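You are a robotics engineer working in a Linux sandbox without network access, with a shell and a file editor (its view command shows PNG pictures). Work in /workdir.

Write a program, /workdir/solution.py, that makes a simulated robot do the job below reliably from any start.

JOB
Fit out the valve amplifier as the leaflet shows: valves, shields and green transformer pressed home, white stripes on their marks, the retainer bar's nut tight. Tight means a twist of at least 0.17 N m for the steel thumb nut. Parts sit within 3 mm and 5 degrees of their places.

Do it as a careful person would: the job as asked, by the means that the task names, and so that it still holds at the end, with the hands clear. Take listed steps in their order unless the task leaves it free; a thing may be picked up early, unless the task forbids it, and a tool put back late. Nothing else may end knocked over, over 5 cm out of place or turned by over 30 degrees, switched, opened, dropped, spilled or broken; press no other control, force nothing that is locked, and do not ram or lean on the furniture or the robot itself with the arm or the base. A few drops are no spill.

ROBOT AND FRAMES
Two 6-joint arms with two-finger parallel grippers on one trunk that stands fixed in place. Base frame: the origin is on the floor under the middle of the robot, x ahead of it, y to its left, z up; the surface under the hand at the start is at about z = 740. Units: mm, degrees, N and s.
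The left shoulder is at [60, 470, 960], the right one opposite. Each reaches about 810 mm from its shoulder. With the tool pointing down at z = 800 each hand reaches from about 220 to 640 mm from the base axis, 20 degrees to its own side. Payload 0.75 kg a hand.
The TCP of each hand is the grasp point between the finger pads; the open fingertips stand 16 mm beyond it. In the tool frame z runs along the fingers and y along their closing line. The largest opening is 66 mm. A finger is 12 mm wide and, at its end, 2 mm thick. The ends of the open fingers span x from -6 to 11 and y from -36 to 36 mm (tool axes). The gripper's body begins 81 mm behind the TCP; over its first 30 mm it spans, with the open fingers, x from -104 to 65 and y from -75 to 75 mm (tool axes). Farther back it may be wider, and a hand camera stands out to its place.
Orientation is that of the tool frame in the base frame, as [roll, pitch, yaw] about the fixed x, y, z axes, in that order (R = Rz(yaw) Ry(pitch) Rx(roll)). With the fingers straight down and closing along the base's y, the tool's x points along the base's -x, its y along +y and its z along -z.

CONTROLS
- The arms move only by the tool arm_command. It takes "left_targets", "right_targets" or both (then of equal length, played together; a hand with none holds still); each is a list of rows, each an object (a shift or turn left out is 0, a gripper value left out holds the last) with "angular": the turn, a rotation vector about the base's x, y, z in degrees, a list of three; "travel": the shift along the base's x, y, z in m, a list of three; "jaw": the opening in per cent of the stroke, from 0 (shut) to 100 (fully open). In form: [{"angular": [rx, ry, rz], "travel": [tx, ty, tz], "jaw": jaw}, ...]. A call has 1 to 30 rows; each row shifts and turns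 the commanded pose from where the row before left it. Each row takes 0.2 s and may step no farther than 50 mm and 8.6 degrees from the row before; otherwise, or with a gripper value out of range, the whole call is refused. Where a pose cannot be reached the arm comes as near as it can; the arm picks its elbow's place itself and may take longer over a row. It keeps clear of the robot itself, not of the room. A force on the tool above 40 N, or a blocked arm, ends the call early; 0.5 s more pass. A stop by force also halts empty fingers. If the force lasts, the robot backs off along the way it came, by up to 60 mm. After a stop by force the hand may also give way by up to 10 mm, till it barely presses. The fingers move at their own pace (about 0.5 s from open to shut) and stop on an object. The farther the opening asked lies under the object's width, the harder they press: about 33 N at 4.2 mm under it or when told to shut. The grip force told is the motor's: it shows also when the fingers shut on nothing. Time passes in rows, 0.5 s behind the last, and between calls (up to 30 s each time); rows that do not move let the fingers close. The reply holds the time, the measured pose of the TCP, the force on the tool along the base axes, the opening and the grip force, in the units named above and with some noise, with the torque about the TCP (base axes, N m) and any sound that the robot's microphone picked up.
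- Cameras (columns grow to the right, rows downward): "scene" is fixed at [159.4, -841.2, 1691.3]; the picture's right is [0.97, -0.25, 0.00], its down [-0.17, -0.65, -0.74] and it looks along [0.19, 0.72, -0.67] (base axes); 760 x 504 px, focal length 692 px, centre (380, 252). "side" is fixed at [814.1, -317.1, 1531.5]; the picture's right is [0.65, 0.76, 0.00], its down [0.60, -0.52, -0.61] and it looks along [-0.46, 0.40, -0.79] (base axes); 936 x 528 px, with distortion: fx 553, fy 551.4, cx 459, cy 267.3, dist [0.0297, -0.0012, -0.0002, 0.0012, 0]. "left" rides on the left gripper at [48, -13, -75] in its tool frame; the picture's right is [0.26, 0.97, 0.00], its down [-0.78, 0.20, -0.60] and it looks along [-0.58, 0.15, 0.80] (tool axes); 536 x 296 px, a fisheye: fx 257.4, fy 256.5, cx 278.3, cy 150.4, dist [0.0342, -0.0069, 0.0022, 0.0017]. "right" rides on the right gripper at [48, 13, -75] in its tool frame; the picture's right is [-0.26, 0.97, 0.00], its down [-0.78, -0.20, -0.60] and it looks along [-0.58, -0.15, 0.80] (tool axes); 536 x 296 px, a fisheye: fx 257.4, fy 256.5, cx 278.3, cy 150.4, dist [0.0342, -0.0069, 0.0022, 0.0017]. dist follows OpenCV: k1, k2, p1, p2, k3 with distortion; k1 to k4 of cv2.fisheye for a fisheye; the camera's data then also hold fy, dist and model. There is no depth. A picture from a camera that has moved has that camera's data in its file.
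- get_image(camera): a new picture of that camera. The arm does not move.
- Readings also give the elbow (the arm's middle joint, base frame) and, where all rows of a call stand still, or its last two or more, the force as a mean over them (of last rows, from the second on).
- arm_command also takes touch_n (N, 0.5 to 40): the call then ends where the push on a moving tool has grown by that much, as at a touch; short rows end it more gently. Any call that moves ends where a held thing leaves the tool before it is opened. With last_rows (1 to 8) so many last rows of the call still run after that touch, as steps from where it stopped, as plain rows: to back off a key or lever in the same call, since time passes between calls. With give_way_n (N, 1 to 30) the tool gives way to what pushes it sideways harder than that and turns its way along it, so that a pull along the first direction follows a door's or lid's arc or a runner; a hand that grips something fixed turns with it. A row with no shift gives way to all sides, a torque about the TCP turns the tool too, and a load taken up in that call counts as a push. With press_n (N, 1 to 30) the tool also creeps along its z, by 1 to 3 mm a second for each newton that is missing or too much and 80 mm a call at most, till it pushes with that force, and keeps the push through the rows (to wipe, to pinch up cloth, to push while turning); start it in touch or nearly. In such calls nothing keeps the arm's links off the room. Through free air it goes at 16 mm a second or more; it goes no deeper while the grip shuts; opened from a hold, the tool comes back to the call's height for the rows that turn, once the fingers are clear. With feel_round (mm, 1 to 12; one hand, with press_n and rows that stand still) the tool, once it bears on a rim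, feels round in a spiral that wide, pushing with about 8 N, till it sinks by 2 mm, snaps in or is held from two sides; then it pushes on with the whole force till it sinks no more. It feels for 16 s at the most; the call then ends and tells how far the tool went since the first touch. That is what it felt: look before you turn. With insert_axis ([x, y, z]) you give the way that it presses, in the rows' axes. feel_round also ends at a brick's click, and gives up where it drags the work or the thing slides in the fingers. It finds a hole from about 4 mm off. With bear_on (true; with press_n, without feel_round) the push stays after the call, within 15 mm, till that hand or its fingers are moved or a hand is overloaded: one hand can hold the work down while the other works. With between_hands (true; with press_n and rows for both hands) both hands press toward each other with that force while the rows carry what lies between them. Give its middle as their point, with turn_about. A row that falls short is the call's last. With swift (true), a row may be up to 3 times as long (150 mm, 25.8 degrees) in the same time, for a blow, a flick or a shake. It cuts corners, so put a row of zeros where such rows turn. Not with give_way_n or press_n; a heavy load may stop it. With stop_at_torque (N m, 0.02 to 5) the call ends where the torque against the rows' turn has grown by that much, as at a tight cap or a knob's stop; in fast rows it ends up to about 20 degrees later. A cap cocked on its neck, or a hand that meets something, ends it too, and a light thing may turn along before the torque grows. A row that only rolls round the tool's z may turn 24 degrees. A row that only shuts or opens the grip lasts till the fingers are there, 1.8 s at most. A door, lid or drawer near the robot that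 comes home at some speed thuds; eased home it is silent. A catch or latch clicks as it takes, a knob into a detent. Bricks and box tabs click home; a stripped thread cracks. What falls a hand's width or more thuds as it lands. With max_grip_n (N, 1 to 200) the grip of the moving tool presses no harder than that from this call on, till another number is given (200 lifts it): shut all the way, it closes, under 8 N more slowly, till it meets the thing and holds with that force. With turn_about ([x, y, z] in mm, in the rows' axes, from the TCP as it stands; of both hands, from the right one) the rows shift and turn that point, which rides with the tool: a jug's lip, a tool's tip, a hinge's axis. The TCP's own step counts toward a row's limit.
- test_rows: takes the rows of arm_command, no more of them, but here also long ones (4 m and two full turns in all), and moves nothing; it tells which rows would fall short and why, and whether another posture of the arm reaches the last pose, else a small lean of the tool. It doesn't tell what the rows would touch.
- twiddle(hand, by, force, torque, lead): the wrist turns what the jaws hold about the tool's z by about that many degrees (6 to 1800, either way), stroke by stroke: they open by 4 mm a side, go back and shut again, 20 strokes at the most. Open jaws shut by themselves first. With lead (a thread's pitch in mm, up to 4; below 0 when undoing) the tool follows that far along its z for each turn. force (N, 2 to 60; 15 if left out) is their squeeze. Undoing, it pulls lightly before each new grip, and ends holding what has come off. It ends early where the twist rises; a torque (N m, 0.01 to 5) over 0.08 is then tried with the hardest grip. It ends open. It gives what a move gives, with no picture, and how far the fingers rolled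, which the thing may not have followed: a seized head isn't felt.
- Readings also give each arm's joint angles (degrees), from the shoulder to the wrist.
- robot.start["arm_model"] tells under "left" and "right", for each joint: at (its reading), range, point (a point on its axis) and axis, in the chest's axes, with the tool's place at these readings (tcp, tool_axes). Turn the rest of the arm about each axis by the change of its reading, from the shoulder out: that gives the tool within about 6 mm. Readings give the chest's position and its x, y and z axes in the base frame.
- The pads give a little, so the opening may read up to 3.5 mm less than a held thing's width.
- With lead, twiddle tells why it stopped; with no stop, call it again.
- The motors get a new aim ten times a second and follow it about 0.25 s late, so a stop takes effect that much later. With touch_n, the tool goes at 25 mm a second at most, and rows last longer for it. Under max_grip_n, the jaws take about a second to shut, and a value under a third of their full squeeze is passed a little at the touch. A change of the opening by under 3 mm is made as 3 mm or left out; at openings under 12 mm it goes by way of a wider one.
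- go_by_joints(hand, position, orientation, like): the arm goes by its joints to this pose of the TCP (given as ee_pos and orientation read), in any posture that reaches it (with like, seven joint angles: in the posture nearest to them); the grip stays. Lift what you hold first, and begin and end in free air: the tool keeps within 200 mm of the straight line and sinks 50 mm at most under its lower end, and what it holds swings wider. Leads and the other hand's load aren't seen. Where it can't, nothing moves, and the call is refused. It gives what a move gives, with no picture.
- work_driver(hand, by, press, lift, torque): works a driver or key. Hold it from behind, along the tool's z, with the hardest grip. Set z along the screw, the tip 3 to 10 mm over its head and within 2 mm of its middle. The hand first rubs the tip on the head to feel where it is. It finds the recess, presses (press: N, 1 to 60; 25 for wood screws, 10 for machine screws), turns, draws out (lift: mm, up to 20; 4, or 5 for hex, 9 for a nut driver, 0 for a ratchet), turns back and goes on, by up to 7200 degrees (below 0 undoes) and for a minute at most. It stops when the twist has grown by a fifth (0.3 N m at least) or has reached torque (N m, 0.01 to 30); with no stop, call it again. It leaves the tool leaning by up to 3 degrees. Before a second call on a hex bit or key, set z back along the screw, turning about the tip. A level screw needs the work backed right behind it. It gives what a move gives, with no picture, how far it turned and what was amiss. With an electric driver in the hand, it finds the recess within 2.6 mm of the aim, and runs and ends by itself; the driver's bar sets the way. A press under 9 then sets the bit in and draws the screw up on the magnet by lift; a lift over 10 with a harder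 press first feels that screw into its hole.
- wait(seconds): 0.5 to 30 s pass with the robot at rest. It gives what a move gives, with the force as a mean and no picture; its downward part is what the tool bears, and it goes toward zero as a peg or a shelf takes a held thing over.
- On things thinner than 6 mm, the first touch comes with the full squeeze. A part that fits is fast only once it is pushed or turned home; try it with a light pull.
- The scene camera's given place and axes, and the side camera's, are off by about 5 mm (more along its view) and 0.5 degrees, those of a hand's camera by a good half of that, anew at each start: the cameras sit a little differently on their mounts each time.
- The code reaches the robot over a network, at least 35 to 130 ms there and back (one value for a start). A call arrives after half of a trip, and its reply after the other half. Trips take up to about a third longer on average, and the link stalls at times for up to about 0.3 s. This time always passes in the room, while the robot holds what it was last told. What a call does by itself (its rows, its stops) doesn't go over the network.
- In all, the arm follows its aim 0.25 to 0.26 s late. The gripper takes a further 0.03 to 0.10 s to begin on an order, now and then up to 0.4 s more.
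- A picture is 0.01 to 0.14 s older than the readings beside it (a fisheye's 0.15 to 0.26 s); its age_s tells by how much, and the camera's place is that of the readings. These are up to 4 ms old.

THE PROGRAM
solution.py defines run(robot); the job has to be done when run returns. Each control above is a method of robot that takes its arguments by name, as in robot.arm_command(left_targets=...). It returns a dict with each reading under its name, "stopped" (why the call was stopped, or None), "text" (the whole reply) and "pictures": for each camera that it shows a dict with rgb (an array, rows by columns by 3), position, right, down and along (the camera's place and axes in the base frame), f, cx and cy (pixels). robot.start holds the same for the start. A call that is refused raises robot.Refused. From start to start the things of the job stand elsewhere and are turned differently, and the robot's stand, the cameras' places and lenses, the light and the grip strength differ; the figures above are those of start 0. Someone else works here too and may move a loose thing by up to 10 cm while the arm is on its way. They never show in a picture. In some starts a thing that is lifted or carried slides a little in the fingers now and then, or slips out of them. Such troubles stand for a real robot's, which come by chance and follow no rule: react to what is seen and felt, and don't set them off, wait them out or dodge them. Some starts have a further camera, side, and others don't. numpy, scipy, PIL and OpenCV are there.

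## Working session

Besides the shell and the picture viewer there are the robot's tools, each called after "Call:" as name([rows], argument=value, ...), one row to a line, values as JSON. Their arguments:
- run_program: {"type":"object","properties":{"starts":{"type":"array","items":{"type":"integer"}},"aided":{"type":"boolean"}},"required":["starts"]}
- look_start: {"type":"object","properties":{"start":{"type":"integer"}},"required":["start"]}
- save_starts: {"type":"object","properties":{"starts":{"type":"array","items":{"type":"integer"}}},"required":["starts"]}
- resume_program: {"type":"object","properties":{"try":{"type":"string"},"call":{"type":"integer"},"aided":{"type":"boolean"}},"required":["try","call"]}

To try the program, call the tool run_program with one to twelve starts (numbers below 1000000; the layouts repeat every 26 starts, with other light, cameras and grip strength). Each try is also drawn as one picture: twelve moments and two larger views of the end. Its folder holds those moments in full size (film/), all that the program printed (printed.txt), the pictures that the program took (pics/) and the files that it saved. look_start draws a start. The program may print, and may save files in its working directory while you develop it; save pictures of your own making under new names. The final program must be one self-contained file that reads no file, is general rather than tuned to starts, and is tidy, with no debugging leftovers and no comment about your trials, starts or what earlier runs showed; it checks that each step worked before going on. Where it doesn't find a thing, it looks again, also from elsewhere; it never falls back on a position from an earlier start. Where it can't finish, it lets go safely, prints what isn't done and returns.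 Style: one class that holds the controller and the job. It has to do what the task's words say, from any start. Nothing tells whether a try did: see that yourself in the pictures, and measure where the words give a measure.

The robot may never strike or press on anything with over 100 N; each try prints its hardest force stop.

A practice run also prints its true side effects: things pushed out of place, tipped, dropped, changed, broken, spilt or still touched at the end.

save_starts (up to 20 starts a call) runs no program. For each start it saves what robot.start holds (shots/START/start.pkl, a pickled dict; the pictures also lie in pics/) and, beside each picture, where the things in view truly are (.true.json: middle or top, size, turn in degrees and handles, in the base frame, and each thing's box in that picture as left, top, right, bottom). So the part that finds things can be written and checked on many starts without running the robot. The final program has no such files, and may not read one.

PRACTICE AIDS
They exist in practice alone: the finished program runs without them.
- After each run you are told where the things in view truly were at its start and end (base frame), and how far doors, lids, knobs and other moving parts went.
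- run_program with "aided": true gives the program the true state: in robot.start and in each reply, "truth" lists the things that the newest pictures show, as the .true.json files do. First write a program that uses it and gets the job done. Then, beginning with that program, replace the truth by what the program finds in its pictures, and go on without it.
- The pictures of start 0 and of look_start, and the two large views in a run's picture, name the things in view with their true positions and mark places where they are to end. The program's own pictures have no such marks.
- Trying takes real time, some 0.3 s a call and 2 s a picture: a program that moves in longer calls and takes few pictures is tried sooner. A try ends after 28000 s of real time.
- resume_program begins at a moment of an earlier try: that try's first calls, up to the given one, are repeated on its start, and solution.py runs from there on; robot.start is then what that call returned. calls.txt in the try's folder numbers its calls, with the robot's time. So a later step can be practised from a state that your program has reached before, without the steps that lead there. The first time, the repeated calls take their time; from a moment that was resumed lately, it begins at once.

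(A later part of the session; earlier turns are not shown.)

```bash
cd /workdir; cat src/50_plan.py src/60_grasp.py; cat dev/harness.py dev/e18.py
```

```text
    # ---------------------------------------------------------------- keeping clear

    @staticmethod
    def finger_cloud(gap):
        """Points on the outline of both fingers in the tool frame."""
        points = []
        for z in (16, 11, 5, -2, -10, -19, -28, -37, -46, -56, -66):
            x0, x1, y0, y1 = (np.interp(-z, -FINGER_SECTIONS[:, 0], column) for column in FINGER_SECTIONS.T[1:])
            points += [(x, gap / 2 + y, z) for x in np.linspace(x0, x1, int((x1 - x0) / 11) + 2) for y in (y0, y1)]
        return np.vstack([points, np.array(points) * (1, -1, 1)])

    @staticmethod
    def body_cloud():
        """Points on the faces of the hand's body in the tool frame."""
        points = []
        for low, high in zip(HAND_BOXES[:, ::2], HAND_BOXES[:, 1::2]):
            grid = np.stack(np.meshgrid(*(np.linspace(a, b, int((b - a) / 21) + 2) for a, b in zip(low, high))), -1).reshape(-1, 3)
            points.append(grid[np.any((grid == low) | (grid == high), axis=1)])
        return np.vstack(points)

    def solids(self, *without):
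        """All that stands on the bench, as rows for `distance`."""
        rows = [part.solid for part in self.parts if not any(part is other for other in without)]
        return np.vstack([self.amp_solids(), *self.fixtures, *rows])

    def room(self, points, solids):
        """Free room round each point: to the solids, the bench, the beam before it and the leaflets behind it."""
        behind = (self.back + 0.4 * (points[..., 2] - TABLE) - points[..., 0]) / 1.08
        beam = np.maximum(points[..., 0] - BEAM_FRONT, points[..., 2] - BEAM_TOP)
        room = np.minimum(np.minimum(points[..., 2] - TABLE + 6.0, np.minimum(behind, beam)), np.minimum(self.beside(points), 40.0))
        low = points[..., 2] < solids[:, 6].max() + 40.0
        if low.any():
            spots = points[low]
            gaps = np.maximum(np.maximum(spots[:, :2].min(0) - solids[:, :2], solids[:, :2] - spots[:, :2].max(0)), 0.0)
            near = np.linalg.norm(gaps, axis=1) - np.hypot(solids[:, 3], solids[:, 4]) - solids[:, 5] < 40.0
            room[low] = np.minimum(room[low], self.distance(spots, solids[near]))
        return room

    def clearance(self, arm, places, axes, gap, solids, load=None):
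        """Least free room of the fingers, a load, the hand and the forearm at each of these poses."""
        fingers = self.finger_cloud(gap)
        cloud = np.vstack([fingers, np.zeros((0, 3)) if load is None else load, self.body])
        margins = np.where(np.arange(len(cloud)) < len(cloud) - len(self.body), 0.0, 6.0)
        room = self.room((places[..., None, :] + cloud @ np.swapaxes(axes, -1, -2)).astype(np.float32), solids) - margins
        wrist = places - axes[..., 2] * HAND
        forearm = wrist[..., None, :] + unit(arm.shoulder + 330.0 * UP - wrist)[..., None, :] * np.array([[20.0], [50.0], [85.0]])
        return np.minimum(np.minimum(room.min(-1), self.room(forearm - 32.0 * UP, solids).min(-1) - 15.0), self.post_room(places, axes) - 4.0)

    def post_room(self, places, axes):
        """From the hand's body to the post, which is thin enough to pass between the points of its cloud."""
        points = (self.on_amp(*POST, POST_TOP - 4.0) - np.arange(0.0, 100.0, 16.0)[:, None] * UP - places[..., None, :]) @ axes
        outside = np.maximum(HAND_BOXES[:, ::2] - points[..., None, :], points[..., None, :] - HAND_BOXES[:, 1::2])
        return np.min(np.linalg.norm(np.maximum(outside, 0.0), axis=-1) + np.minimum(outside.max(-1), 0.0), axis=(-1, -2)) - 5.0

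    def path_clearance(self, arm, path):
        """Clearance along a path of joint angles, with what the hand holds."""
        path = np.array([arm.joints, *path])
        fine = [a + (b - a) * share for a, b in zip(path, path[1:]) for share in (0.34, 0.67, 1.0)]
        places, axes = (np.array(column) for column in zip(*(self.tool_pose(arm, joints) for joints in [path[0], *fine])))
        return self.clearance(arm, places, axes, arm.gap, self.solids(arm.holds), arm.holds and arm.holds.cloud)

    def raised(self, arm, joints, height, stretch=580.0):
        """The same attitude with the tool no lower than this, drawn toward the shoulder as far as the reach asks."""
        place, axes = self.tool_pose(arm, joints)
        place = place + UP * max(height - place[2], 0.0)
        stretch = max(stretch, self.inverse(arm, *self.tool_pose(arm, joints))[1] + 0.5)
        while self.inverse(arm, place, axes)[1] > stretch:
            place = place + 2.0 * unit((arm.shoulder - place) * (1, 1, 0))
        return place, axes

    def travel(self, arm, goal, rest=0):
        """Goes to these joint angles by the lowest way that keeps clear."""
        for other in self.arms.values():
            if other is not arm and -other.sign * self.tool_pose(other)[0][1] < 400.0:
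                self.retire(other)
        best = (-np.inf, None)
        for height in (0.0, 860.0, 900.0, 935.0, 970.0, 1010.0, 1050.0):
            rise = self.straight(arm, *self.raised(arm, arm.joints, height), 30.0)
            fall = self.straight(arm, *self.raised(arm, goal, height), 30.0, goal)[::-1] + [goal]
            path = rise + self.swing(arm, fall[0], rise[-1]) + fall[1:]
            path = [joints for before, joints in zip([arm.joints] + path, path) if np.abs(joints - before).max() > 1e-3] or [goal]
            room = self.path_clearance(arm, path)
            steps = np.arange(len(room))
            wanted = np.minimum(np.minimum(room[0] - 1.0 + 0.6 * steps, room[-1] - 1.0 + 0.6 * steps[::-1]), 16.0)
            best = max(best, (np.min(room - wanted), path), key=lambda entry: entry[0])
            if best[0] >= 0.0:
                break
        if best[0] < -10.0:
            raise Trouble(f"the {arm.side} arm finds no free way")
        self.follow(arm, best[1], rest=rest)

    def retire(self, arm):
        self.move(arm, *self.raised(arm, arm.joints, 1000.0), 35.0)
        self.park(arm)

    # ---------------------------------------------------------------- choosing grips

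    @staticmethod
    def solid_of(kind, foot, frame):
        shape = SHAPES[kind]
        middle = foot + frame[:, 2] * shape.height / 2
        if kind == "bar":
            return np.array([*middle[:2], bearing(frame[:, 0]), BAR_HALF, shape.radius, 0.0, middle[2] + 4 + BAR_HALF * abs(frame[2, 0])])
        slant = np.hypot(*frame[:2, 2])
        top = middle[2] + abs(frame[2, 2]) * shape.height / 2 + slant * shape.radius
        return np.array([*middle[:2], bearing(frame[:, 2]), slant * max(shape.height - 1.4 * shape.radius, 0.0) / 2, 0.0, shape.radius, top])

    @staticmethod
    def cloud_of(kind):
        """Points on a part's surface in its own frame."""
        shape = SHAPES[kind]
        if kind == "bar":
            return np.array([(x, y, 0.0) for x in np.linspace(-BAR_HALF, BAR_HALF, 9) for y in (-shape.radius, 0.0, shape.radius)])
        return np.vstack([shape.radius * compass(np.arange(0.0, 360.0, 45.0)) + z * UP for z in np.linspace(0.0, shape.height, 5)])

    def rate(self, arm, kind, foot, frame, places, axes, solids):
        """How well tool poses suit for holding a part where it stands: mm of free room, less some drawbacks."""
        joints, stretch = self.inverse(arm, places, axes)
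        stretch = np.maximum(stretch, self.inverse(arm, places + 60.0 * UP, axes)[1] - 4.0)
        usable = (stretch < 599.0) & (joints[..., 4] > 9.0) & (axes[..., 2, 2] < -0.2) & (np.abs(axes[..., 2, 1]) < 0.7)
        joints = joints - arm.error[:6]
        usable &= np.all((joints > JOINT_LOW) & (joints < JOINT_HIGH), axis=-1)
        merit, gap = np.full(usable.shape, -99.0), 2.0 * SHAPES[kind].radius + OPENING
        if usable.any():
            room = self.clearance(arm, places[usable], axes[usable], gap, solids)
            body, fingers = (places[usable][:, None] + cloud @ np.swapaxes(axes[usable], -1, -2) for cloud in (self.body, self.finger_cloud(gap)))
            room = np.minimum(room, self.distance(body, [self.solid_of(kind, foot, frame)]).min(-1) - 3.0)
            room = np.minimum(room, 3.0 * self.distance(fingers, self.amp_solids()[2:4]).min(-1) - 8.0)
            merit[usable] = np.minimum(room, 9.0 + 0.1 * room)
        merit -= 0.1 * np.maximum(stretch - 570.0, 0.0) + 0.3 * np.maximum(joints[..., 1] - 62.0, 0.0) + 0.1 * np.maximum(28.0 - joints[..., 4], 0.0)
        return merit - 0.01 * np.maximum(np.abs(joints[..., 5]) - 90.0, 0.0) - 6.0 * np.abs(axes[..., 2, 1])

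    def grip_tables(self, kind, foot, frame, solids, depth=None):
        """For each arm the tool poses round a part, by grip, lean and turn, and how well each one suits."""
        shape = SHAPES[kind]
        turned = frame @ spin(2, np.arange(0.0, 360.0, 180.0 if kind == "bar" else TURN_STEP))
        spots = np.array([(along, 0.0, height) for along, height in shape.grips])
        axes = np.broadcast_to(turned @ attitude(0.0, LEANS)[:, None], (len(spots), len(LEANS), len(turned), 3, 3))
        places = foot + np.einsum("tij,gj->gti", turned, spots)[:, None] - axes @ (PAD[0], 0.0, depth or shape.depth)
        unseen = np.maximum((spots[:, 2:] - 5.0) * np.sin(np.radians(LEANS)) - 34.0, 0.0)
        drawback = (np.interp(LEANS, (-90.0, -60.0, -5.0, 15.0, 40.0, 75.0), (3.0, 4.0, 0.4, 0.0, 0.5, 2.6)) + 0.12 * unseen + 0.5 * np.arange(len(spots))[:, None])[..., None]
        return [Record(arm=arm, places=places, axes=axes, merit=self.rate(arm, kind, foot, frame, places, axes, solids) - drawback)
                for arm in self.arms.values()]

    @staticmethod
    def lies(part):
        return part.frame[2, 2] < 0.7

    def depth_for(self, part):
        """How far along the fingers a part is taken: a thin one that lies needs the very tips."""
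        return 10.5 if part.kind == "small" and self.lies(part) else SHAPES[part.kind].depth

    def tables_of(self, part, solids=None):
        """The grips on a part where it is; those that were tried in vain count less."""
        tables = self.grip_tables(part.kind, part.foot, part.frame, self.solids(part) if solids is None else solids, self.depth_for(part))
        for table in tables:
            for arm, axes in part.tried:
                table.merit -= 2.0 * (arm is table.arm) * (np.sum(table.axes * axes, axis=(-1, -2)) > 2.8)
        return tables

    @staticmethod
    def with_leeway(merit, turn=90.0):
        """The merit of poses from which the hand also has to go this far round the part."""
        near, far = (ndimage.minimum_filter1d(np.maximum(merit, floor), size, mode="wrap") for floor, size in ((-6.0, 5), (0.0, 11)))
        return merit - np.clip(np.abs(turn) / 25.0, 0.3, 1.0) * np.maximum(merit - 0.75 * near - 0.25 * far - 1.0, 0.0)

    def best_move(self, part, sources, targets, doubt=None):
        """The best grip with which one hand can both take a part and put it; one that is then turned has a `doubt` about its stripe."""
        moves, turns = [], np.arange(0.0, 360.0, TURN_STEP)
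        turns = np.abs(wrap(turns[:, None] - turns)) * (part.kind in STRIPES)
        for source, target in zip(sources, targets):
            taking, putting = source.merit[..., None], target.merit[..., None, :]
            putting = putting if doubt is None else self.with_leeway(putting, turns + doubt)
            merit = 0.9 * np.minimum(taking, putting) + 0.1 * np.maximum(taking, putting) - (0.0 if doubt is None else 0.012 * turns)
            index = np.unravel_index(merit.argmax(), merit.shape)
            moves.append(Record(part=part, merit=merit[index], arm=source.arm, place=source.places[index[:3]], axes=source.axes[index[:3]], aside=None))
        return max(moves, key=lambda move: move.merit)

    def grip_in_place(self, part):
        tables = self.tables_of(part)
        for table in tables if part.kind in TURNED else ():
            table.merit = self.with_leeway(table.merit, part.doubt + 10.0)
        return self.best_move(part, tables, tables)

    def free_spots(self, part, count, shunned=()):
        """Some places on the bench, apart from each other, that are clear and easy to reach."""
        cells = self.grid(np.arange(self.near, 560.0, 10.0), self.middle + np.arange(-190.0, 191.0, 10.0), TABLE).reshape(-1, 3)
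        size, ample = SHAPES[part.kind].radius, 80.0 if part.kind == "bar" else 45.0
        room = np.minimum(self.distance(cells + 5.0 * UP, [*self.solids(), *shunned]), self.beside(cells + 12.0 * UP)) - size
        far = np.max([np.linalg.norm((cells - arm.shoulder)[:, :2], axis=1) for arm in self.arms.values()], axis=0)
        score, spots = np.where(room > 14.0, np.minimum(room, ample) - 0.12 * np.maximum(far - 560.0, 0.0), -np.inf), []
        while len(spots) < count and np.isfinite(score.max()):
            spots.append(cells[score.argmax()])
            score[np.linalg.norm(cells - spots[-1], axis=1) < 70.0] = -np.inf
        return spots

    def resting_poses(self, part, spot, lying=False):
        """The ways in which a part has room to stand or lie on a spot of the bench; a stripe had best point as it will at home."""
        shape, solids = SHAPES[part.kind], self.solids(part)
        if lying:
            poses = [(spot + shape.radius * UP - shape.height / 2 * frame[:, 2], frame) for frame in spin(2, np.arange(0.0, 360.0, 45.0)) @ spin(1, 90.0)]
        else:
            poses = [(spot, frame) for frame in self.home_pose(part.kind, POST)[1] @ spin(2, np.arange(0.0, 180.0 if part.kind == "bar" else 1.0, 30.0))]
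        return [(foot, frame) for foot, frame in poses if self.room(foot + self.cloud_of(part.kind) @ frame.T + 3.0 * UP, solids).min() > 7.0]

    def move_aside(self, part, sources, targets=None, more=(), shunned=()):
        """The best move of a part to a free spot from which it can go on; one that cannot be stood up yet is laid down better."""
        solids, depth, best = np.vstack([self.solids(part), *more]), self.depth_for(part), Record(part=part, merit=-99.0, aside=None)
        spots, upright = self.free_spots(part, 6, shunned), []
        for lying in (False, True):
            if lying and (best.merit > 2.0 or not self.lies(part)):
                break
            across = np.where(np.abs(np.abs(LEANS) - 90.0) < 12.0, 0.5, -99.0)[:, None]
            goals = [Record(merit=np.maximum(np.max([table.merit for table in tables], axis=0), across)) for tables in zip(*upright)] if lying else targets
            for pose in (pose for spot in spots for pose in self.resting_poses(part, spot, lying)):
                arrivals = self.grip_tables(part.kind, *pose, solids, depth)
                tables = self.grip_tables(part.kind, *pose, solids) if self.lies(part) and not lying else arrivals
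                move = self.best_move(part, sources, arrivals)
                onward = self.best_move(part, tables, goals or tables, TURNED.get(part.kind) if targets and not lying else None).merit
                move.merit, move.aside = 0.9 * min(move.merit, onward) + 0.1 * max(move.merit, onward) - lying, pose
< truncated lines 222-385 >
...)]); return (pts - p) @ A
def slopes_of(F, arm, point):
    _, _, pts, dirs = F.forward(arm, arm.joints + F.offsets(arm, arm.joints))
    return np.radians(np.cross(dirs, point - pts).T)
def fine_change(F, arm, point, shift):
    S = slopes_of(F, arm, point) * (1, 1, 0, 1, 1, 0)
    return np.linalg.solve(S.T @ S + np.diag([0.05, 0.05, 1, 0.2, 0.05, 1]), S.T @ shift)
def bear(F, arm, point, base, force):
    tq = np.degrees(slopes_of(F, arm, point)).T @ (-UP * force) / 1000
    return base + tq / STIFFNESS + FRICTION * (0, 1, 0, 0, 0, 0)
def true_of(F, name, c):
    F.robot.get_image(camera='side')
    return sorted([t for t in F.robot.truth if name in t['name']], key=lambda t: np.linalg.norm(np.array(t['centre'][:2]) - c[:2]))[0]
def xpick(F, arm, p, heading, lean, h, gap, views, r):
    c = p.c[:2]; A = attitude(heading, lean); foot, top = p.t['foot_top_z']
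    F.travel(arm, F.joints_for(arm, *at([*c, top + 30], A))); F.set_jaw(arm, gap)
    F.move(arm, *at([*c, foot + h], A)); F.settle(arm, PAD, np.array([*c, foot + h])); show(F, arm, 'at'); views.append(F.look(arm))
    F.set_jaw(arm, 0); show(F, arm, 'shut'); views.append(F.look(arm))
    p.cloud = cloud_for(arm, F, c, r, foot, top); arm.holds = p; h = F.spot(arm)[2] - foot
    F.move(arm, *at([*c, foot + h + 60], A)); show(F, arm, 'up'); views.append(F.look(arm))
    return h
def xseek(F, arm, s, G, drop=2.5, calls=8, force=2.5, grow=1.2, r0=1.0):
    base = arm.joints + fine_change(F, arm, s, G - F.spot(arm) - 2.5 * UP)
    F.send(arm, [bear(F, arm, s, base, 1.5)], rest=2); out = [F.spot(arm) - G]; k = 0
    while F.spot(arm)[2] > G[2] - drop and k < calls:
        aims = []
        for u in np.arange(4 * k, 4 * k + 4) + 1:
            ch = fine_change(F, arm, s, (r0 + u / 12 * grow) * compass(np.array(u * 30.)))
            aims.append(bear(F, arm, s, base, force) + ch + np.sign(ch) * FRICTION * (1, 0, 0, 1, 1, 0) * .7)
        F.send(arm, aims); k += 1; out.append(F.spot(arm) - G)
    print('   seek', *[o.round(1) for o in out])
def xpress(F, arm, s, name, forces=(4, 8, 12, 15, 18, 21, 24, 27, 30)):
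    base = arm.joints.copy()
    for f in forces:
        F.send(arm, [bear(F, arm, s, base, f)], rest=2); show(F, arm, f'f{f}')
        if 'heard' in F.reply['text'] or F.reply['stopped']: break
    tru(F, name)
    F.send(arm, [arm.joints], rest=2); show(F, arm, 'relax')
def parts_from_truth(F):
    for p in F.parts:
        t = p.t; p.frame = spin(2, t['yaw']); p.foot = np.array([*p.c[:2], t['foot_top_z'][0]]); p.solid = F.solid_of(p.kind, p.foot, p.frame); p.home = None
def xmove(F, p, foot, frame, views, skip=()):
    so = F.solids(p); src = F.grip_tables(p.kind, p.foot, p.frame, so)
    so2 = F.solids(p, *skip); so2 = so2[(np.hypot(*(so2[:, :2] - foot[:2]).T) > 2) | (so2[:, 6] < 803) | (p.kind == 'bar')]
    dst = F.grip_tables(p.kind, foot, frame, so2); m = F.best_move(src, dst); arm = m.arm; sh = SHAPES[p.kind]
    i, j = m.source.merit[m.index].argmax(), m.target.merit[m.index].argmax()
    P, A = m.source.places[m.index][i], m.source.axes[m.index][i]; P2, A2 = m.target.places[m.index][j], m.target.axes[m.index][j]
    print(p.kind, arm.side, 'merit %.1f' % m.merit, sh.grips[m.index[0]], LEANS[m.index[1]], bearing(A[:, 1]) - 90, bearing(A2[:, 1]) - 90)
    pad = np.array([PAD[0], 0, sh.depth])
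    F.travel(arm, F.joints_for(arm, *F.raised(arm, F.joints_for(arm, P, A), P[2] + sh.height - sh.grips[m.index[0]][1] + 30))); F.set_jaw(arm, 2 * sh.radius + 16); views.append(F.look(arm))
    F.move(arm, P + 6 * UP, A); F.settle(arm, pad, P + A @ pad); show(F, arm, 'at'); views.append(F.look(arm))
    F.set_jaw(arm, 0); show(F, arm, 'shut'); views.append(F.look(arm))
    P, A1 = F.tool_pose(arm); p.cloud = (p.foot + F.cloud_of(p.kind) @ p.frame.T - P) @ A1; arm.holds = p
    p.infoot = (p.foot - P) @ A1; p.infoot[1] = 0
    F.move(arm, *F.raised(arm, arm.joints, P[2] + 50)); views.append(F.look(arm))
    return arm, A2
def xhover(F, arm, p, goal, A, views, name, up=25):
    F.travel(arm, F.joints_for(arm, goal + up * UP - A @ p.infoot, A), rest=2); views.append(F.look(arm))
    F.move(arm, goal + 4 * UP - A @ p.infoot, A); F.settle(arm, p.infoot, goal + 3 * UP, 0.4); show(F, arm, 'near'); views.append(F.look(arm)); tru(F, name)
    return F.spot(arm) - 3 * UP
def xdone(F, arm, p, foot, frame, views, name):
    F.set_jaw(arm, 2 * SHAPES[p.kind].radius + 12); arm.holds = None; p.foot, p.frame = foot, frame; p.solid = F.solid_of(p.kind, foot, frame); views.append(F.look(arm))
    F.move(arm, *F.raised(arm, arm.joints, p.solid[6] + 40)); tru(F, name); views.append(F.look(arm))
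def orbit(F, arm, centre, angle, step=5., rise=0., start=None):
    joints = arm.joints if start is None else start; P, A = F.tool_pose(arm, joints); path = []
    n = int(abs(angle) / step) + 1
    for u in np.arange(1, n + 1) / n:
        R = spin(2, angle * u); joints = F.joints_for(arm, centre + R @ (P - centre) + UP * rise * u, R @ A, joints); path.append(joints)
    return path
def xset(F, arm, p, foot, A, views, name):
    G = xhover(F, arm, p, foot, A, views, name)
    for k in range(4):
        pass; show(F, arm, 'down')
        if F.spot(arm)[2] < G[2] + .7: break
    tru(F, name); F.send(arm, [arm.joints]); xdone(F, arm, p, foot, np.eye(3), views, name)
def xinsert(F, arm, p, q, A, views, name, press=True):
    s = F.on_amp(*q, RIM + 1); G = xhover(F, arm, p, s, A, views, name)
    xseek(F, arm, s, G); show(F, arm, 'sought'); tru(F, name); views.append(F.look(arm))
    if press: xpress(F, arm, s, name)

def tracer(F, arm):
    def t(o):
        keep = (arm.joints, F.reply); F.take_readings(o); show(F, arm, '  .'); arm.joints, F.reply = keep
    F.robot.trace = t

def tq_of(F, arm):
    P, A, pts, dirs = F.forward(arm, arm.joints); r = F.reply
    return -np.sum(dirs * (np.array(r[arm.side + '_torque']) + np.cross(P - 200 * A[:, 2] - pts, r[arm.side + '_force']) / 1000), 1)


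def fmt(x, n=1): return np.array2string(np.round(np.asarray(x, float), n), separator=',').replace(' ', '')
class Log:
    depth = 0; views = []; quiet = False; nut = False; k = 0; cap = 6; fit = Record(share=0., change=np.zeros(6))
def watch():
    def hook(name, after, before=None):
        f = getattr(Fitter, name)
        def g(self, *a, **k):
            n = getattr(self.robot, 'n', 0); st = before(self, *a, **k) if before else None
            try: r = f(self, *a, **k)
            except Trouble as e: print(f'  {name} raised: {e}'); raise
            m = after(self, r, st, *a, **k)
            if m and not Log.quiet: print(f'  #{self.robot.n} {name}({self.robot.n - n}) {m}')
            return r
        setattr(Fitter, name, g)
    def look(F, r, st, arm): Log.views.append(r); r.tag = len(Log.views) - 1; r.held = None
    hook('look', look)
    def nm(F, r, st, kind, spot):
        if r.merit < -90: return f'==== {kind} {spot}: {r.part.kind} at {fmt(r.part.foot, 0)} NO MOVE'
        ax = r.part.frame.T @ r.axes
        return f'==== {kind} {spot}: {r.part.kind} at {fmt(r.part.foot, 0)} {r.arm.side} merit {r.merit:.1f} lean {np.degrees(np.arctan2(np.cross(ax[:, 1], UP) @ ax[:, 2], -ax[2, 2])):.0f} head {bearing(r.axes[:, 1]) - 90:.0f} h {((r.place + r.axes @ PAD - r.part.foot) @ r.part.frame)[2]:.0f} aside {r.aside and fmt(r.aside[0], 0)} t {F.reply["t"]:.0f}'
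    hook('next_move', nm)
    def cf(F, r, st, part, views, steps):
        views[-1].held = (part.kind, part.foot, part.frame)
        return f'v{views[-1].tag} score {part.score:.2f} moved {fmt(part.foot - st)} z {part.foot[2]:.1f} tilt {fmt(np.degrees(part.frame[:2, 2]))}'
    hook('confirm', cf, lambda F, part, views, steps: part.foot)
    def fit(F, r, st, *a, **k): Log.fit0 = getattr(Log, 'fit', r); Log.fit = r
    hook('fit', fit)
    def ins(F, r, st, arm, carried=True):
        p = arm.holds; r.held = (p.kind, p.foot, p.frame)
        return f'v{r.tag} share {Log.fit0.share:.2f}/{Log.fit.share:.2f} change {fmt((Log.fit0 if carried else Log.fit).change[:5])} gap {arm.gap}' + (f' SLIP {fmt(p.gripped[0] - st[0])}' if p.gripped is not st else '')
    hook('inspect', ins, lambda F, arm, *a: arm.holds.gripped)
    hook('read_stripe', lambda F, r, st, part, *a: part.kind in STRIPES and f'doubt {part.doubt:.1f} dir {bearing(part.frame[:, 0]):.1f} true {tdir(F, part)}')
    def sa(F, r, st, *a, **k): Log.sight = r
    hook('sight_amp', sa)
    def sg(F, r, st, views):
        r = views[-1].amp = views[-1].arm.amp
        return f'fit {Log.fit.share:.2f} share {Log.sight.share:.2f} n {Log.sight.count} off {fmt(r[0] - F.amp[0])} {fmt(untwist(r[1] @ F.amp[1].T))}' + err(F, views[-1].arm, r)
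    def err(F, arm, amp):
        p = arm.holds; T = F.robot.truth
        if not T or not p: return ''
        a = [t for t in T if t['name'] == 'valve amplifier']; foot, frame = F.held_pose(arm); c = foot + frame[:, 2] * SHAPES[p.kind].height / 2
        q = sorted([t for t in T if NAMES[p.kind].split()[0] in t['name']], key=lambda t: np.linalg.norm(t['centre'] - c))
        if not a or not q: return ''
        a, q = a[0], q[0]; tr = spin(2, -a['yaw']) @ (np.array(q['centre']) - [*a['centre'][:2], DECK]) + (0, 1, 0); es = (c - amp[0]) @ amp[1]
        return f' | true-est (tool x,y,z) {fmt((amp[1] @ (tr - es)) @ spin(2, bearing(F.tool_pose(arm)[1][:, 1]) - 90))} tilt {q["tilt"]} est {fmt(np.degrees((amp[1].T @ frame)[:2, 2]))}'
    hook('sight_again', sg)
    def se(F, r, st, arm, point, goal, within=1.2, height=1.8):
        m = F.spot(arm, point) - goal
        if np.hypot(*m[:2]) > within or abs(m[2]) > height: return 'MISS ' + fmt(m)
    hook('settle', se)
    hook('touch_down', lambda F, r, st, arm, point, goal, *a: fmt(F.spot(arm, point) - goal))
    hook('regrip', lambda F, r, st, arm, foot, frame, angle: f'{angle:.0f} gap {arm.gap}')
    hook('aim_over', lambda F, r, st, arm, point, goal: fmt(F.spot(arm, point) - goal))
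    hook('seek', lambda F, r, st, arm, point, goal, *a: f'{r} {fmt(F.spot(arm, point) - goal)}')
    hook('land', lambda F, r, st, arm, point, goal, *a: f'{r} {fmt((F.spot(arm, point) - goal) @ spin(2, bearing(F.tool_pose(arm)[1][:, 1]) - 90))}')
    hook('hop', lambda F, r, st, arm, point, goal, *a: f'{r} {fmt(F.spot(arm, point) - goal)}')
    hook('lower', lambda F, r, st, arm, point, goal, *a: not r and f'{r} {fmt(F.spot(arm, point) - goal)}')
    hook('press', lambda F, r, st, arm, goal: f'{bool(arm.holds.home)} {fmt(F.spot(arm, arm.holds.inside[0]) - goal)} turn {F.turn_of(arm, arm.holds, F.home_pose(arm.holds.kind, arm.holds.seat, arm.amp)[1]):.1f} from {st:.1f}', lambda F, arm, goal: F.turn_of(arm, arm.holds, F.home_pose(arm.holds.kind, arm.holds.seat, arm.amp)[1]))
    def sw(F, r, st, arm, foot, frame, angle, **k):
        m = f'{angle:.1f} turn {F.turn_of(arm, arm.holds, frame):.1f} off {fmt(F.spot(arm, arm.holds.inside[0]) - foot)} Tz {F.reply[arm.side + "_torque"][2]:.2f}'
        if arm.holds.kind == 'nut' and F.robot.truth and Log.nut:
            F.robot.get_image(camera='side'); m += ' ' + ' '.join(f"{t['name'][:9]} {fmt(t['centre'], 0)} {t['yaw']}" for t in F.robot.truth if t['name'][:5] in ('steel', 'retai') or 'valve ampl' in t['name']) + ' large ' + str([t['centre'][2] for t in F.robot.truth if 'large' in t['name']])
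        return m
    hook('swivel', sw)
    def pre(F, kind, spot):
        if sum(F.failures.values()) > Log.cap: raise RuntimeError('cap')
        dump(F, f'm{Log.k}', views=Log.views); Log.views = []; Log.k += 1
    def state(F, r, st, kind, spot):
        return 'state ' + ' '.join(f"{t['name'][:2] + t['name'].split()[-1][:2]}:{t['centre'][2]:.0f}" + (f"/{t['yaw']:.0f}" if t['name'][:2] in ('la', 'gr', 're') or 'ampl' in t['name'] else '') + (f"~{t['tilt']}" if t['tilt'] else '') for t in F.robot.truth or [] if t['centre'][2] > 815 and t['name'][:5] in ('large', 'small', 'green', 'valve', 'retai', 'steel'))
    hook('advance', state, pre)
    hook('look_again', lambda F, r, st: ' '.join(f'{p.kind}{fmt(p.foot, 0)}{p.score:.2f}' for p in F.loose()))
    hook('take_stock', lambda F, r, st, views: ' '.join(f'{p.kind}{fmt(p.foot, 0)}{p.score:.2f}' for p in F.loose()))
    def sm(F, r, st, part):
        Log.views[-1].held = (part.kind, Log.fit.foot, Log.fit.frame); a = [t['yaw'] for t in F.robot.truth or [] if 'ampl' in t['name']]; q = tdir(F, part)
        return f'{r:.1f} fit {Log.fit.share:.2f} true {wrap(q[0] + 90 - a[0]) if a and q else None}'
    hook('stripe_miss', sm)
    hook('lookout', lambda F, r, st, part: f'{part.kind} {r.arm.side} score {r.score:.2f}')
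    sus = Fitter.suspect
    Fitter.suspect = staticmethod(lambda parts: (print('   SUSPECTS', [(p.kind, p.seat) for p in parts]), sus(parts)))
    hook('stroke', lambda F, r, st, arm, foot, frame, angle: r and f'STOP {F.reply["stopped"]} turned {wrap(F.turn_of(arm, arm.holds, frame) - st):.0f} ' + sw(F, r, st, arm, foot, frame, angle), lambda F, arm, foot, frame, angle: F.turn_of(arm, arm.holds, frame))
def tdir(F, p):
    q = sorted([t for t in F.robot.truth or [] if NAMES[p.kind].split()[0] in t['name']], key=lambda t: np.linalg.norm(t['centre'] - p.foot - 30 * UP))
    return q and (wrap(q[0]['yaw'] - 90), q[0]['tilt'])
def upgrade(F):
    for k, v in dict(lost=[], rounds=0, failures={}, near=getattr(F, "front", 240) + 35).items(): F.__dict__.setdefault(k, v)
    F.pops = []
    for p in F.parts:
        if not hasattr(p, 'doubt'): p.doubt = 5. if p.stripe_known else np.inf
        p.doubt = min(p.doubt, GUESS)
        for k, v in dict(seat=p.home, others=None, turned=0., tried=[], merit=0., sense=0.3).items(): p.__dict__.setdefault(k, v)
    for a in F.arms.values():
        a.__dict__.setdefault('amp', F.amp)
        if not hasattr(a, 'view'): a.view = [s.view for s in F.sightings if s.view.arm is a][-1]
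def here():
    return int(os.getcwd().split('start')[-1].split('_')[0])
def checkpoint(robot):
    import glob, re
    t = robot.start['t']; best = None
    for p in sorted(glob.glob(f'/workdir/runs/*_start{here()}/printed.txt'), reverse=True):
        for name, call, tt in re.findall(r'dump (\S+) call (\d+) t (\S+)', open(p).read()):
            if abs(float(tt) - t) < .051: return load(robot, os.path.dirname(p) + f'/{name}.pkl')
def run(robot):
    watch(); t0 = time.time()
    if robot.start['t'] > 1:
        F, d = checkpoint(robot); upgrade(F)
        if not F.parts: F.take_stock(d['views'])
        if not F.failures: F.failures = dict.fromkeys(d['steps'], 0)
        F.failures = dict.fromkeys(F.failures, 0)
        del d
    else:
        F = Fitter(Spy(robot)); Log.quiet = True; views = F.survey(); dump(F, 'survey', views=views); Log.quiet = False; Log.views = []
        F.take_stock(views); del views
    try:
        F.work()
    except Exception:
        traceback.print_exc()
    dump(F, f'm{Log.k}', views=Log.views)
    F.withdraw()
    print('END', {k: v for k, v in F.failures.items() if v}, 'left', [s for s in F.failures if not F.filled(*s)], 'real %.0f cpu %.0f' % (time.time() - t0, time.process_time()))
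```

```bash
cd /workdir; sed -n 118,215p src/60_grasp.py; sed -n 1,50p dev/harness.py
```

```text
                break
            across = np.where(np.abs(np.abs(LEANS) - 90.0) < 12.0, 0.5, -99.0)[:, None]
            goals = [Record(merit=np.maximum(np.max([table.merit for table in tables], axis=0), across)) for tables in zip(*upright)] if lying else targets
            for pose in (pose for spot in spots for pose in self.resting_poses(part, spot, lying)):
                arrivals = self.grip_tables(part.kind, *pose, solids, depth)
                tables = self.grip_tables(part.kind, *pose, solids) if self.lies(part) and not lying else arrivals
                move = self.best_move(part, sources, arrivals)
                onward = self.best_move(part, tables, goals or tables, TURNED.get(part.kind) if targets and not lying else None).merit
                move.merit, move.aside = 0.9 * min(move.merit, onward) + 0.1 * max(move.merit, onward) - lying, pose
                best = max(best, move, key=lambda move: move.merit)
                upright += [] if lying else [arrivals]
        return best

    def home_pose(self, kind, spot, amp=None):
        """Foot and axes of a part at home, its stripe along the first axis."""
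        amp = amp or self.amp
        return self.on_amp(*spot, SHAPES[kind].home, amp), amp[1] @ spin(2, -90.0 * (kind in STRIPES))

    def home_solid(self, kind, spot):
        return self.solid_of(kind, *self.home_pose(kind, spot))

    def in_order(self, steps, before=()):
        """Sorts steps so that each leaves the hands room for the later ones."""
        def ease(step):
            solids = np.vstack([self.amp_solids(), *(self.home_solid(*other) for other in [*before, *steps] if other != step)])
            merits = [table.merit for table in self.grip_tables(step[0], *self.home_pose(*step), solids)]
            return max((self.with_leeway(merit) if step[0] in TURNED else merit).max() for merit in merits)

        steps, order = list(steps), []
        while steps:
            order.insert(0, max(steps, key=ease))
            steps.remove(order[0])
        return order

    def loose(self, kind=None):
        return [part for part in self.parts if part.seat is None and kind in (None, part.kind)]

    def move_toward(self, part, spot, sources):
        """The best move of a part to its place, or to a spot on the way where it gets a better grip."""
        pose, solids = self.home_pose(part.kind, spot), self.solids(part)
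        move = self.best_move(part, sources, self.grip_tables(part.kind, *pose, solids, self.depth_for(part)), part.doubt if part.kind in TURNED else None)
        if move.merit < 5.0 and part.moves < 4:
            aside = self.move_aside(part, sources, self.grip_tables(part.kind, *pose, solids))
            move = aside if aside.merit > move.merit + 1.5 else move
        return move

    def make_room(self, move, plan, seen=()):
        """A move, or first that of a loose part that is in its way; `plan` gives the move from a part's grips."""
        part = move.part
        others = [other for other in self.loose() if not any(other is known for known in (part, *seen))]
        blockers = [other for other in others if np.hypot(*(other.foot - part.foot)[:2]) < 15.0 and other.foot[2] > part.foot[2] + 5.0]
        shunned, least = [], -99.0
        if not blockers and move.merit < 2.0:
            free = plan(self.tables_of(part, self.solids(part, *others)))
            if free.merit > move.merit + 1.5:
                hand = free.place + np.vstack([self.finger_cloud(2.0 * SHAPES[part.kind].radius + OPENING), self.body]) @ free.axes.T
                blockers, least = [other for other in self.by_distance(hand, others, 14.0) if other.moves < 3], max(move.merit, -6.0)
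                shunned = [(*(free.place - 70.0 * free.axes[:, 2])[:2], 0.0, 0.0, 0.0, 75.0, DECK)]
        for other in blockers:
            def away(sources, other=other):
                return self.move_aside(other, sources, shunned=shunned)

            first = away(self.tables_of(other))
            first = first if seen else self.make_room(first, away, [part])
            if first.merit > least:
                return first
        return move

    def rescue(self, part, filled):
        """The move aside of a part that would be hard to get at once a place is filled, if that helps."""
        fixed = self.solids(*self.loose())
        later = max(table.merit.max() for table in self.tables_of(part, np.vstack([fixed, filled])))
        if later > 4.0 or later > max(table.merit.max() for table in self.tables_of(part, fixed)) - 0.3:
            return None

        def away(sources):
            return self.move_aside(part, sources, more=[filled])

        move = self.make_room(away(self.tables_of(part)), away)
        return move if move.merit > max(later - 2.0, -6.0) else None

    def next_move(self, kind, spot):
        """What to carry next toward filling a place: the part itself, or something that has to be set aside first."""
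        for part in self.parts:
            if part.kind == kind and part.seat == spot:
                shield = self.cover_of(part)
                return self.move_aside(shield, self.tables_of(shield)) if shield else self.grip_in_place(part)
        if not self.loose(kind):
            raise Trouble("it is not to be seen")
        options = [self.move_toward(part, spot, self.tables_of(part)) for part in self.loose(kind)]
        best = max(options, key=lambda move: min(move.merit, 6.0) + 0.01 * move.part.foot[0] - 1.5 * bool(move.aside) - 0.7 * move.part.misses)
        move = self.make_room(best, lambda sources: self.move_toward(best.part, spot, sources))
        others = [part for part in self.loose() if part is not move.part and part.moves < 2 and not move.aside]
        return next(filter(None, (self.rescue(part, self.home_solid(kind, spot)) for part in others)), move)
import pickle, time, traceback, os
np.set_printoptions(precision=2, suppress=True, linewidth=170)
class Spy:
    def __init__(s, robot, first=0):
        s.r = robot; s.start = robot.start; s.Refused = robot.Refused; s.n = first; s.log = []; s.trace = None; s.truth = robot.start.get('truth')
    def __getattr__(s, name):
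        def call(**kw):
            o = getattr(s.r, name)(**kw); s.n += 1
            if 'heard' in o.get('text', ''): print('   HEARD', s.n, [l for l in o['text'].split('\n') if 'heard' in l])
            if o.get('stopped') and 'torque' not in o['stopped']: print('   STOPPED', s.n, o['stopped'][:90])
            if s.trace and name == 'arm_command': s.trace(o)
            if o.get('truth'): s.truth = o['truth']
            s.log.append((s.n, name, kw, {k: v for k, v in o.items() if k != 'pictures'}))
            return o
        return call
def slim(F, views):
    for v in views:
        v.layers = {}
def dump(F, name, **extra):
    d = {k: v for k, v in F.__dict__.items() if k != 'robot'}
    class P(pickle.Pickler):
        def reducer_override(self, o):
            if type(o) is Record and hasattr(o, 'layers'):
                st = dict(o.__dict__); st['layers'] = {}; st['rgb'] = np.clip(o.rgb, 0, 255).astype(np.uint8)
                return Record, (), st
            return NotImplemented
    P(open(name + '.pkl', 'wb')).dump(dict(state=d, call=F.robot.n, log=F.robot.log, **extra)); F.robot.log = []
    print('dump', name, 'call', F.robot.n, 't', F.reply['t'])
def load(robot, path):
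    d = pickle.load(open(path, 'rb')); F = Fitter.__new__(Fitter); F.__dict__.update(d['state']); F.robot = Spy(robot, d['call'])
    F.outlines = {}
    if not hasattr(F, 'field'): F.field = np.full(FIELD_SIZE, 99.0, np.float32)
    for a in F.arms.values():
        if not hasattr(a, 'aim'): a.aim = a.joints + a.lead; a.slid = np.zeros(6)
    for v in list(d.get('views', [])) + [s.view for s in F.sightings]:
        if v.rgb is not None: v.rgb = np.clip(np.rint(v.rgb), 0, 255).astype(np.uint8)
    return F, d
def truth_things(s):
    import glob, json
    th = {}
    for f in glob.glob(f'/workdir/shots/{s%26}/pics/*.true.json'):
        for t in json.load(open(f))['things']: th[(t['name'], tuple(t['centre']))] = t
    return list(th.values())
def from_truth(F, s):
    th = truth_things(s); a = [t for t in th if t['name'] == 'valve amplifier'][0]
    off = F.on_amp(0, 1, DECK)[:2] - a['centre'][:2]; F.parts = []; F.fixtures = []; F.body = F.body_cloud(); F.back = 680.
    for t in th:
        k = {'large valve': 'large', 'small valve': 'small', 'green transformer': 'green', 'valve shield': 'shield', 'steel thumb nut': 'nut', 'retainer bar': 'bar'}.get(t['name'])
        c = np.array(t['centre'], float) + [*off, 0]; z = t['size']
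        if k and k != 'bar': F.parts.append(Record(kind=k, c=c, t=t, solid=np.array([*c[:2], 0, 0, 0, z[0] / 2 if t['tilt'] < 45 else 30, t['foot_top_z'][1]])))
```

```bash
cd /workdir; cat solution.py; ls runs | tail -15; cat runs/055*/printed.txt | head -30; ls dev | tr '\n' ' '
```

```text
def run(robot):
    def tell(tag):
        r = robot.get_image(camera='right')
        print(tag, [(t['name'], t['centre'], t['yaw'], t['tilt']) for t in r['truth'] if t['name'][:5] in ('retai', 'woode') or t['name'] == 'small valve' and t['centre'][2] < 800])
    tell('before')
    r = robot.arm_command(right_targets=[{'jaw': 0.}] + [{'travel': [0, 0, 0]}] * 2)
    print(r['text'][-200:]); tell('after')
053_start69
053_start71
054_start100
054_start101
054_start102
054_start103
054_start80
054_start88
054_start91
054_start93
054_start94
054_start96
054_start98
054_start99
055_start93
before [('retainer bar', [341.0, -229.0, 756.0], -97.0, 0), ('small valve', [382.0, -224.0, 750.0], 128.0, 90), ('wooden rest', [340.0, -229.0, 746.0], -10.0, 0)]
.9, 1181.1]
right joints allow a turn about the tool's z of: [150.0, -190.0]
chest position: [-0.1, 0.0, 959.8]
chest axes: [[1.0, 0.0, 0.0001], [0.0, 1.0, 0.0], [-0.0001, 0.0, 1.0]]
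heard: thud, thud
after [('retainer bar', [164.0, -138.0, 26.0], -80.0, 157), ('small valve', [381.0, -223.0, 751.0], 117.0, 90)]
V.pkl V2.pkl ba1.py ba2.py ba3.py ba_amp.py base.py build.py cam.py cmdfit.py cmdfit2.py cmdfit3.py ds.py e1.py e10.py e11.py e12.py e13.py e14.py e15.py e16.py e17.py e18.py e19.py e2.py e3.py e4.py e5.py e6.py e7.py e8.py e9.py ed.py feas.py feas2.py feas3.py fr.py fr2.py fr3.py harness.py lib.py mklie.py mkpick.py mkset.py mont.py ortho.py plan_plot.py plot.py pp.py reach.py sag.py set_bar.pkl set_green.pkl set_large.pkl set_lie.pkl set_nut.pkl set_shield.pkl set_small.pkl st.py st1.py st2.py survey.py survey.txt sv.py sweep.py t1.py t10.py t11.py t12.py t13.py t14.py t15.py t16.py t17.py t18.py t19.py t2.py t20.py t21.py t22.py t23.py t24.py t25.py t26.py t27.py t28.py t29.py t3.py t30.py t31.py t32.py t33.py t34.py t35.py t36.py t37.py t38.py t39.py t4.py t40.py t41.py t42.py t43.py t44.py t45.py t46.py t5.py t6.py t7.py t8.py t9.py t_amp.py tips.py tips2.py tq.py tr.py tr2.py tr3.py tr4.py tr5.py v1.png v2.png views.py vw.py vz.py why.py 
```

```bash
cd /workdir; cat > solution.py <<'EOF'
def run(robot):
    def tell(tag):
        r = robot.get_image(camera='right')
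        print(tag, [(t['name'], t['centre'], t['yaw'], t['tilt']) for t in r['truth'] if t['name'][:5] in ('retai', 'woode') or t['name'] == 'small valve' and t['centre'][2] < 800])
    tell('before')
    r = robot.arm_command(right_targets=[{'jaw': 0.}] + [{'travel': [0, 0, 0]}] * 7, max_grip_n=4)
    print(r['right_gripper_width'], r['right_gripper_force'], r['text'][-60:]); tell('after')
    r = robot.arm_command(right_targets=[{'travel': [0, 0, 0]}] * 7)
    print(r['right_gripper_width'], r['right_gripper_force'], r['text'][-60:]); tell('after')
    r = robot.arm_command(right_targets=[{'jaw': 0.}] + [{'travel': [0, 0, 0]}] * 3, max_grip_n=200)
    print(r['right_gripper_width'], r['right_gripper_force'], r['text'][-60:]); tell('after')
    r = robot.arm_command(right_targets=[{'travel': [0, 0, 0.01]}] * 4)
    print(r['right_gripper_width'], r['right_gripper_force'], r['text'][-60:]); tell('after')
EOF
```

```text
(no output)
```

Call:
resume_program(try="054_start93", call=318, aided=true)

```text
start 93: the program ran to its end; ended at 589 s after 9 calls; force stops 0; side effects: va small0 is still touched; picture: runs/056_start93/film.png
truly, at the start (base frame, mm): valve amplifier middle [571.0, -11.0, 822.0], turned -174.0 degrees; retainer bar middle [341.0, -229.0, 756.0], turned -97.0 degrees; large valve middle [661.0, -315.0, 787.0], turned -13.0 degrees; large valve middle [530.0, -165.0, 787.0], turned 105.0 degrees; small valve middle [382.0, -224.0, 750.0], turned 128.0 degrees; small valve middle [596.0, -355.0, 768.0], turned 103.0 degrees; small valve middle [311.0, -224.0, 768.0], turned -75.0 degrees; green transformer middle [427.0, -178.0, 770.0], turned 164.0 degrees; valve shield middle [625.0, -143.0, 773.0], turned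 -33.0 degrees; valve shield middle [350.0, 32.0, 773.0], turned -131.0 degrees; valve shield middle [404.0, -89.0, 773.0], turned -117.0 degrees; steel thumb nut middle [350.0, -102.0, 747.0], turned -91.0 degrees; wooden rest middle [340.0, -229.0, 746.0], turned -10.0 degrees; short cream block middle [380.0, 113.0, 752.0], turned -90.0 degrees; valve rack middle [518.0, -281.0, 751.0], turned -90.0 degrees; orange block middle [460.0, 113.0, 765.0], turned -94.0 degrees
truly, at the end (base frame, mm): valve amplifier middle [571.0, -11.0, 822.0], turned -174.0 degrees; retainer bar middle [332.0, -228.0, 756.0], turned -101.0 degrees; large valve middle [330.0, -33.0, 787.0], turned -172.0 degrees; large valve middle [575.0, -51.0, 840.0], turned -174.0 degrees; small valve middle [375.0, -230.0, 776.0], turned 122.0 degrees; small valve middle [644.0, 39.0, 824.0], turned -35.0 degrees; small valve middle [593.0, 33.0, 824.0], turned 134.0 degrees; green transformer middle [427.0, -178.0, 770.0], turned 164.0 degrees; valve shield middle [625.0, -143.0, 773.0], turned -33.0 degrees; valve shield middle [350.0, 32.0, 773.0], turned -131.0 degrees; valve shield middle [404.0, -89.0, 773.0], turned -117.0 degrees; steel thumb nut middle [350.0, -102.0, 747.0], turned -91.0 degrees; wooden rest middle [333.0, -230.0, 746.0], turned -15.0 degrees; valve rack middle [518.0, -281.0, 751.0], turned -90.0 degrees; mixer faceplate middle [515.0, -475.0, 751.0], turned -88.0 degrees; teal block middle [460.0, 473.0, 777.0], turned -88.0 degrees
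before [('retainer bar', [341.0, -229.0, 756.0], -97.0, 0), ('small valve', [382.0, -224.0, 750.0], 128.0, 90), ('wooden rest', [340.0, -229.0, 746.0], -10.0, 0)]
21.8 3.9 st axes: [[1.0, 0.0, 0.0], [0.0, 1.0, 0.0], [0.0, 0.0, 1.0]]
after [('retainer bar', [340.0, -229.0, 756.0], -97.0, 0), ('small valve', [382.0, -224.0, 750.0], 127.0, 90), ('wooden rest', [339.0, -229.0, 746.0], -10.0, 0)]
21.8 4.0 st axes: [[1.0, 0.0, 0.0], [0.0, 1.0, 0.0], [0.0, 0.0, 1.0]]
after [('retainer bar', [340.0, -229.0, 756.0], -97.0, 0), ('small valve', [382.0, -224.0, 750.0], 127.0, 90), ('wooden rest', [339.0, -229.0, 746.0], -10.0, 0)]
19.7 32.7 st axes: [[1.0, 0.0, 0.0], [0.0, 1.0, 0.0], [0.0, 0.0, 1.0]]
after [('retainer bar', [335.0, -227.0, 756.0], -96.0, 0), ('small valve', [381.0, -224.0, 750.0], 122.0, 90), ('wooden rest', [336.0, -228.0, 746.0], -10.0, 0)]
19.7 33.5 st axes: [[1.0, 0.0, 0.0], [0.0, 1.0, 0.0], [0.0, 0.0, 1.0]]
after [('retainer bar', [332.0, -228.0, 756.0], -101.0, 0), ('small valve', [375.0, -230.0, 776.0], 122.0, 92), ('wooden rest', [333.0, -230.0, 746.0], -15.0, 0)]
```

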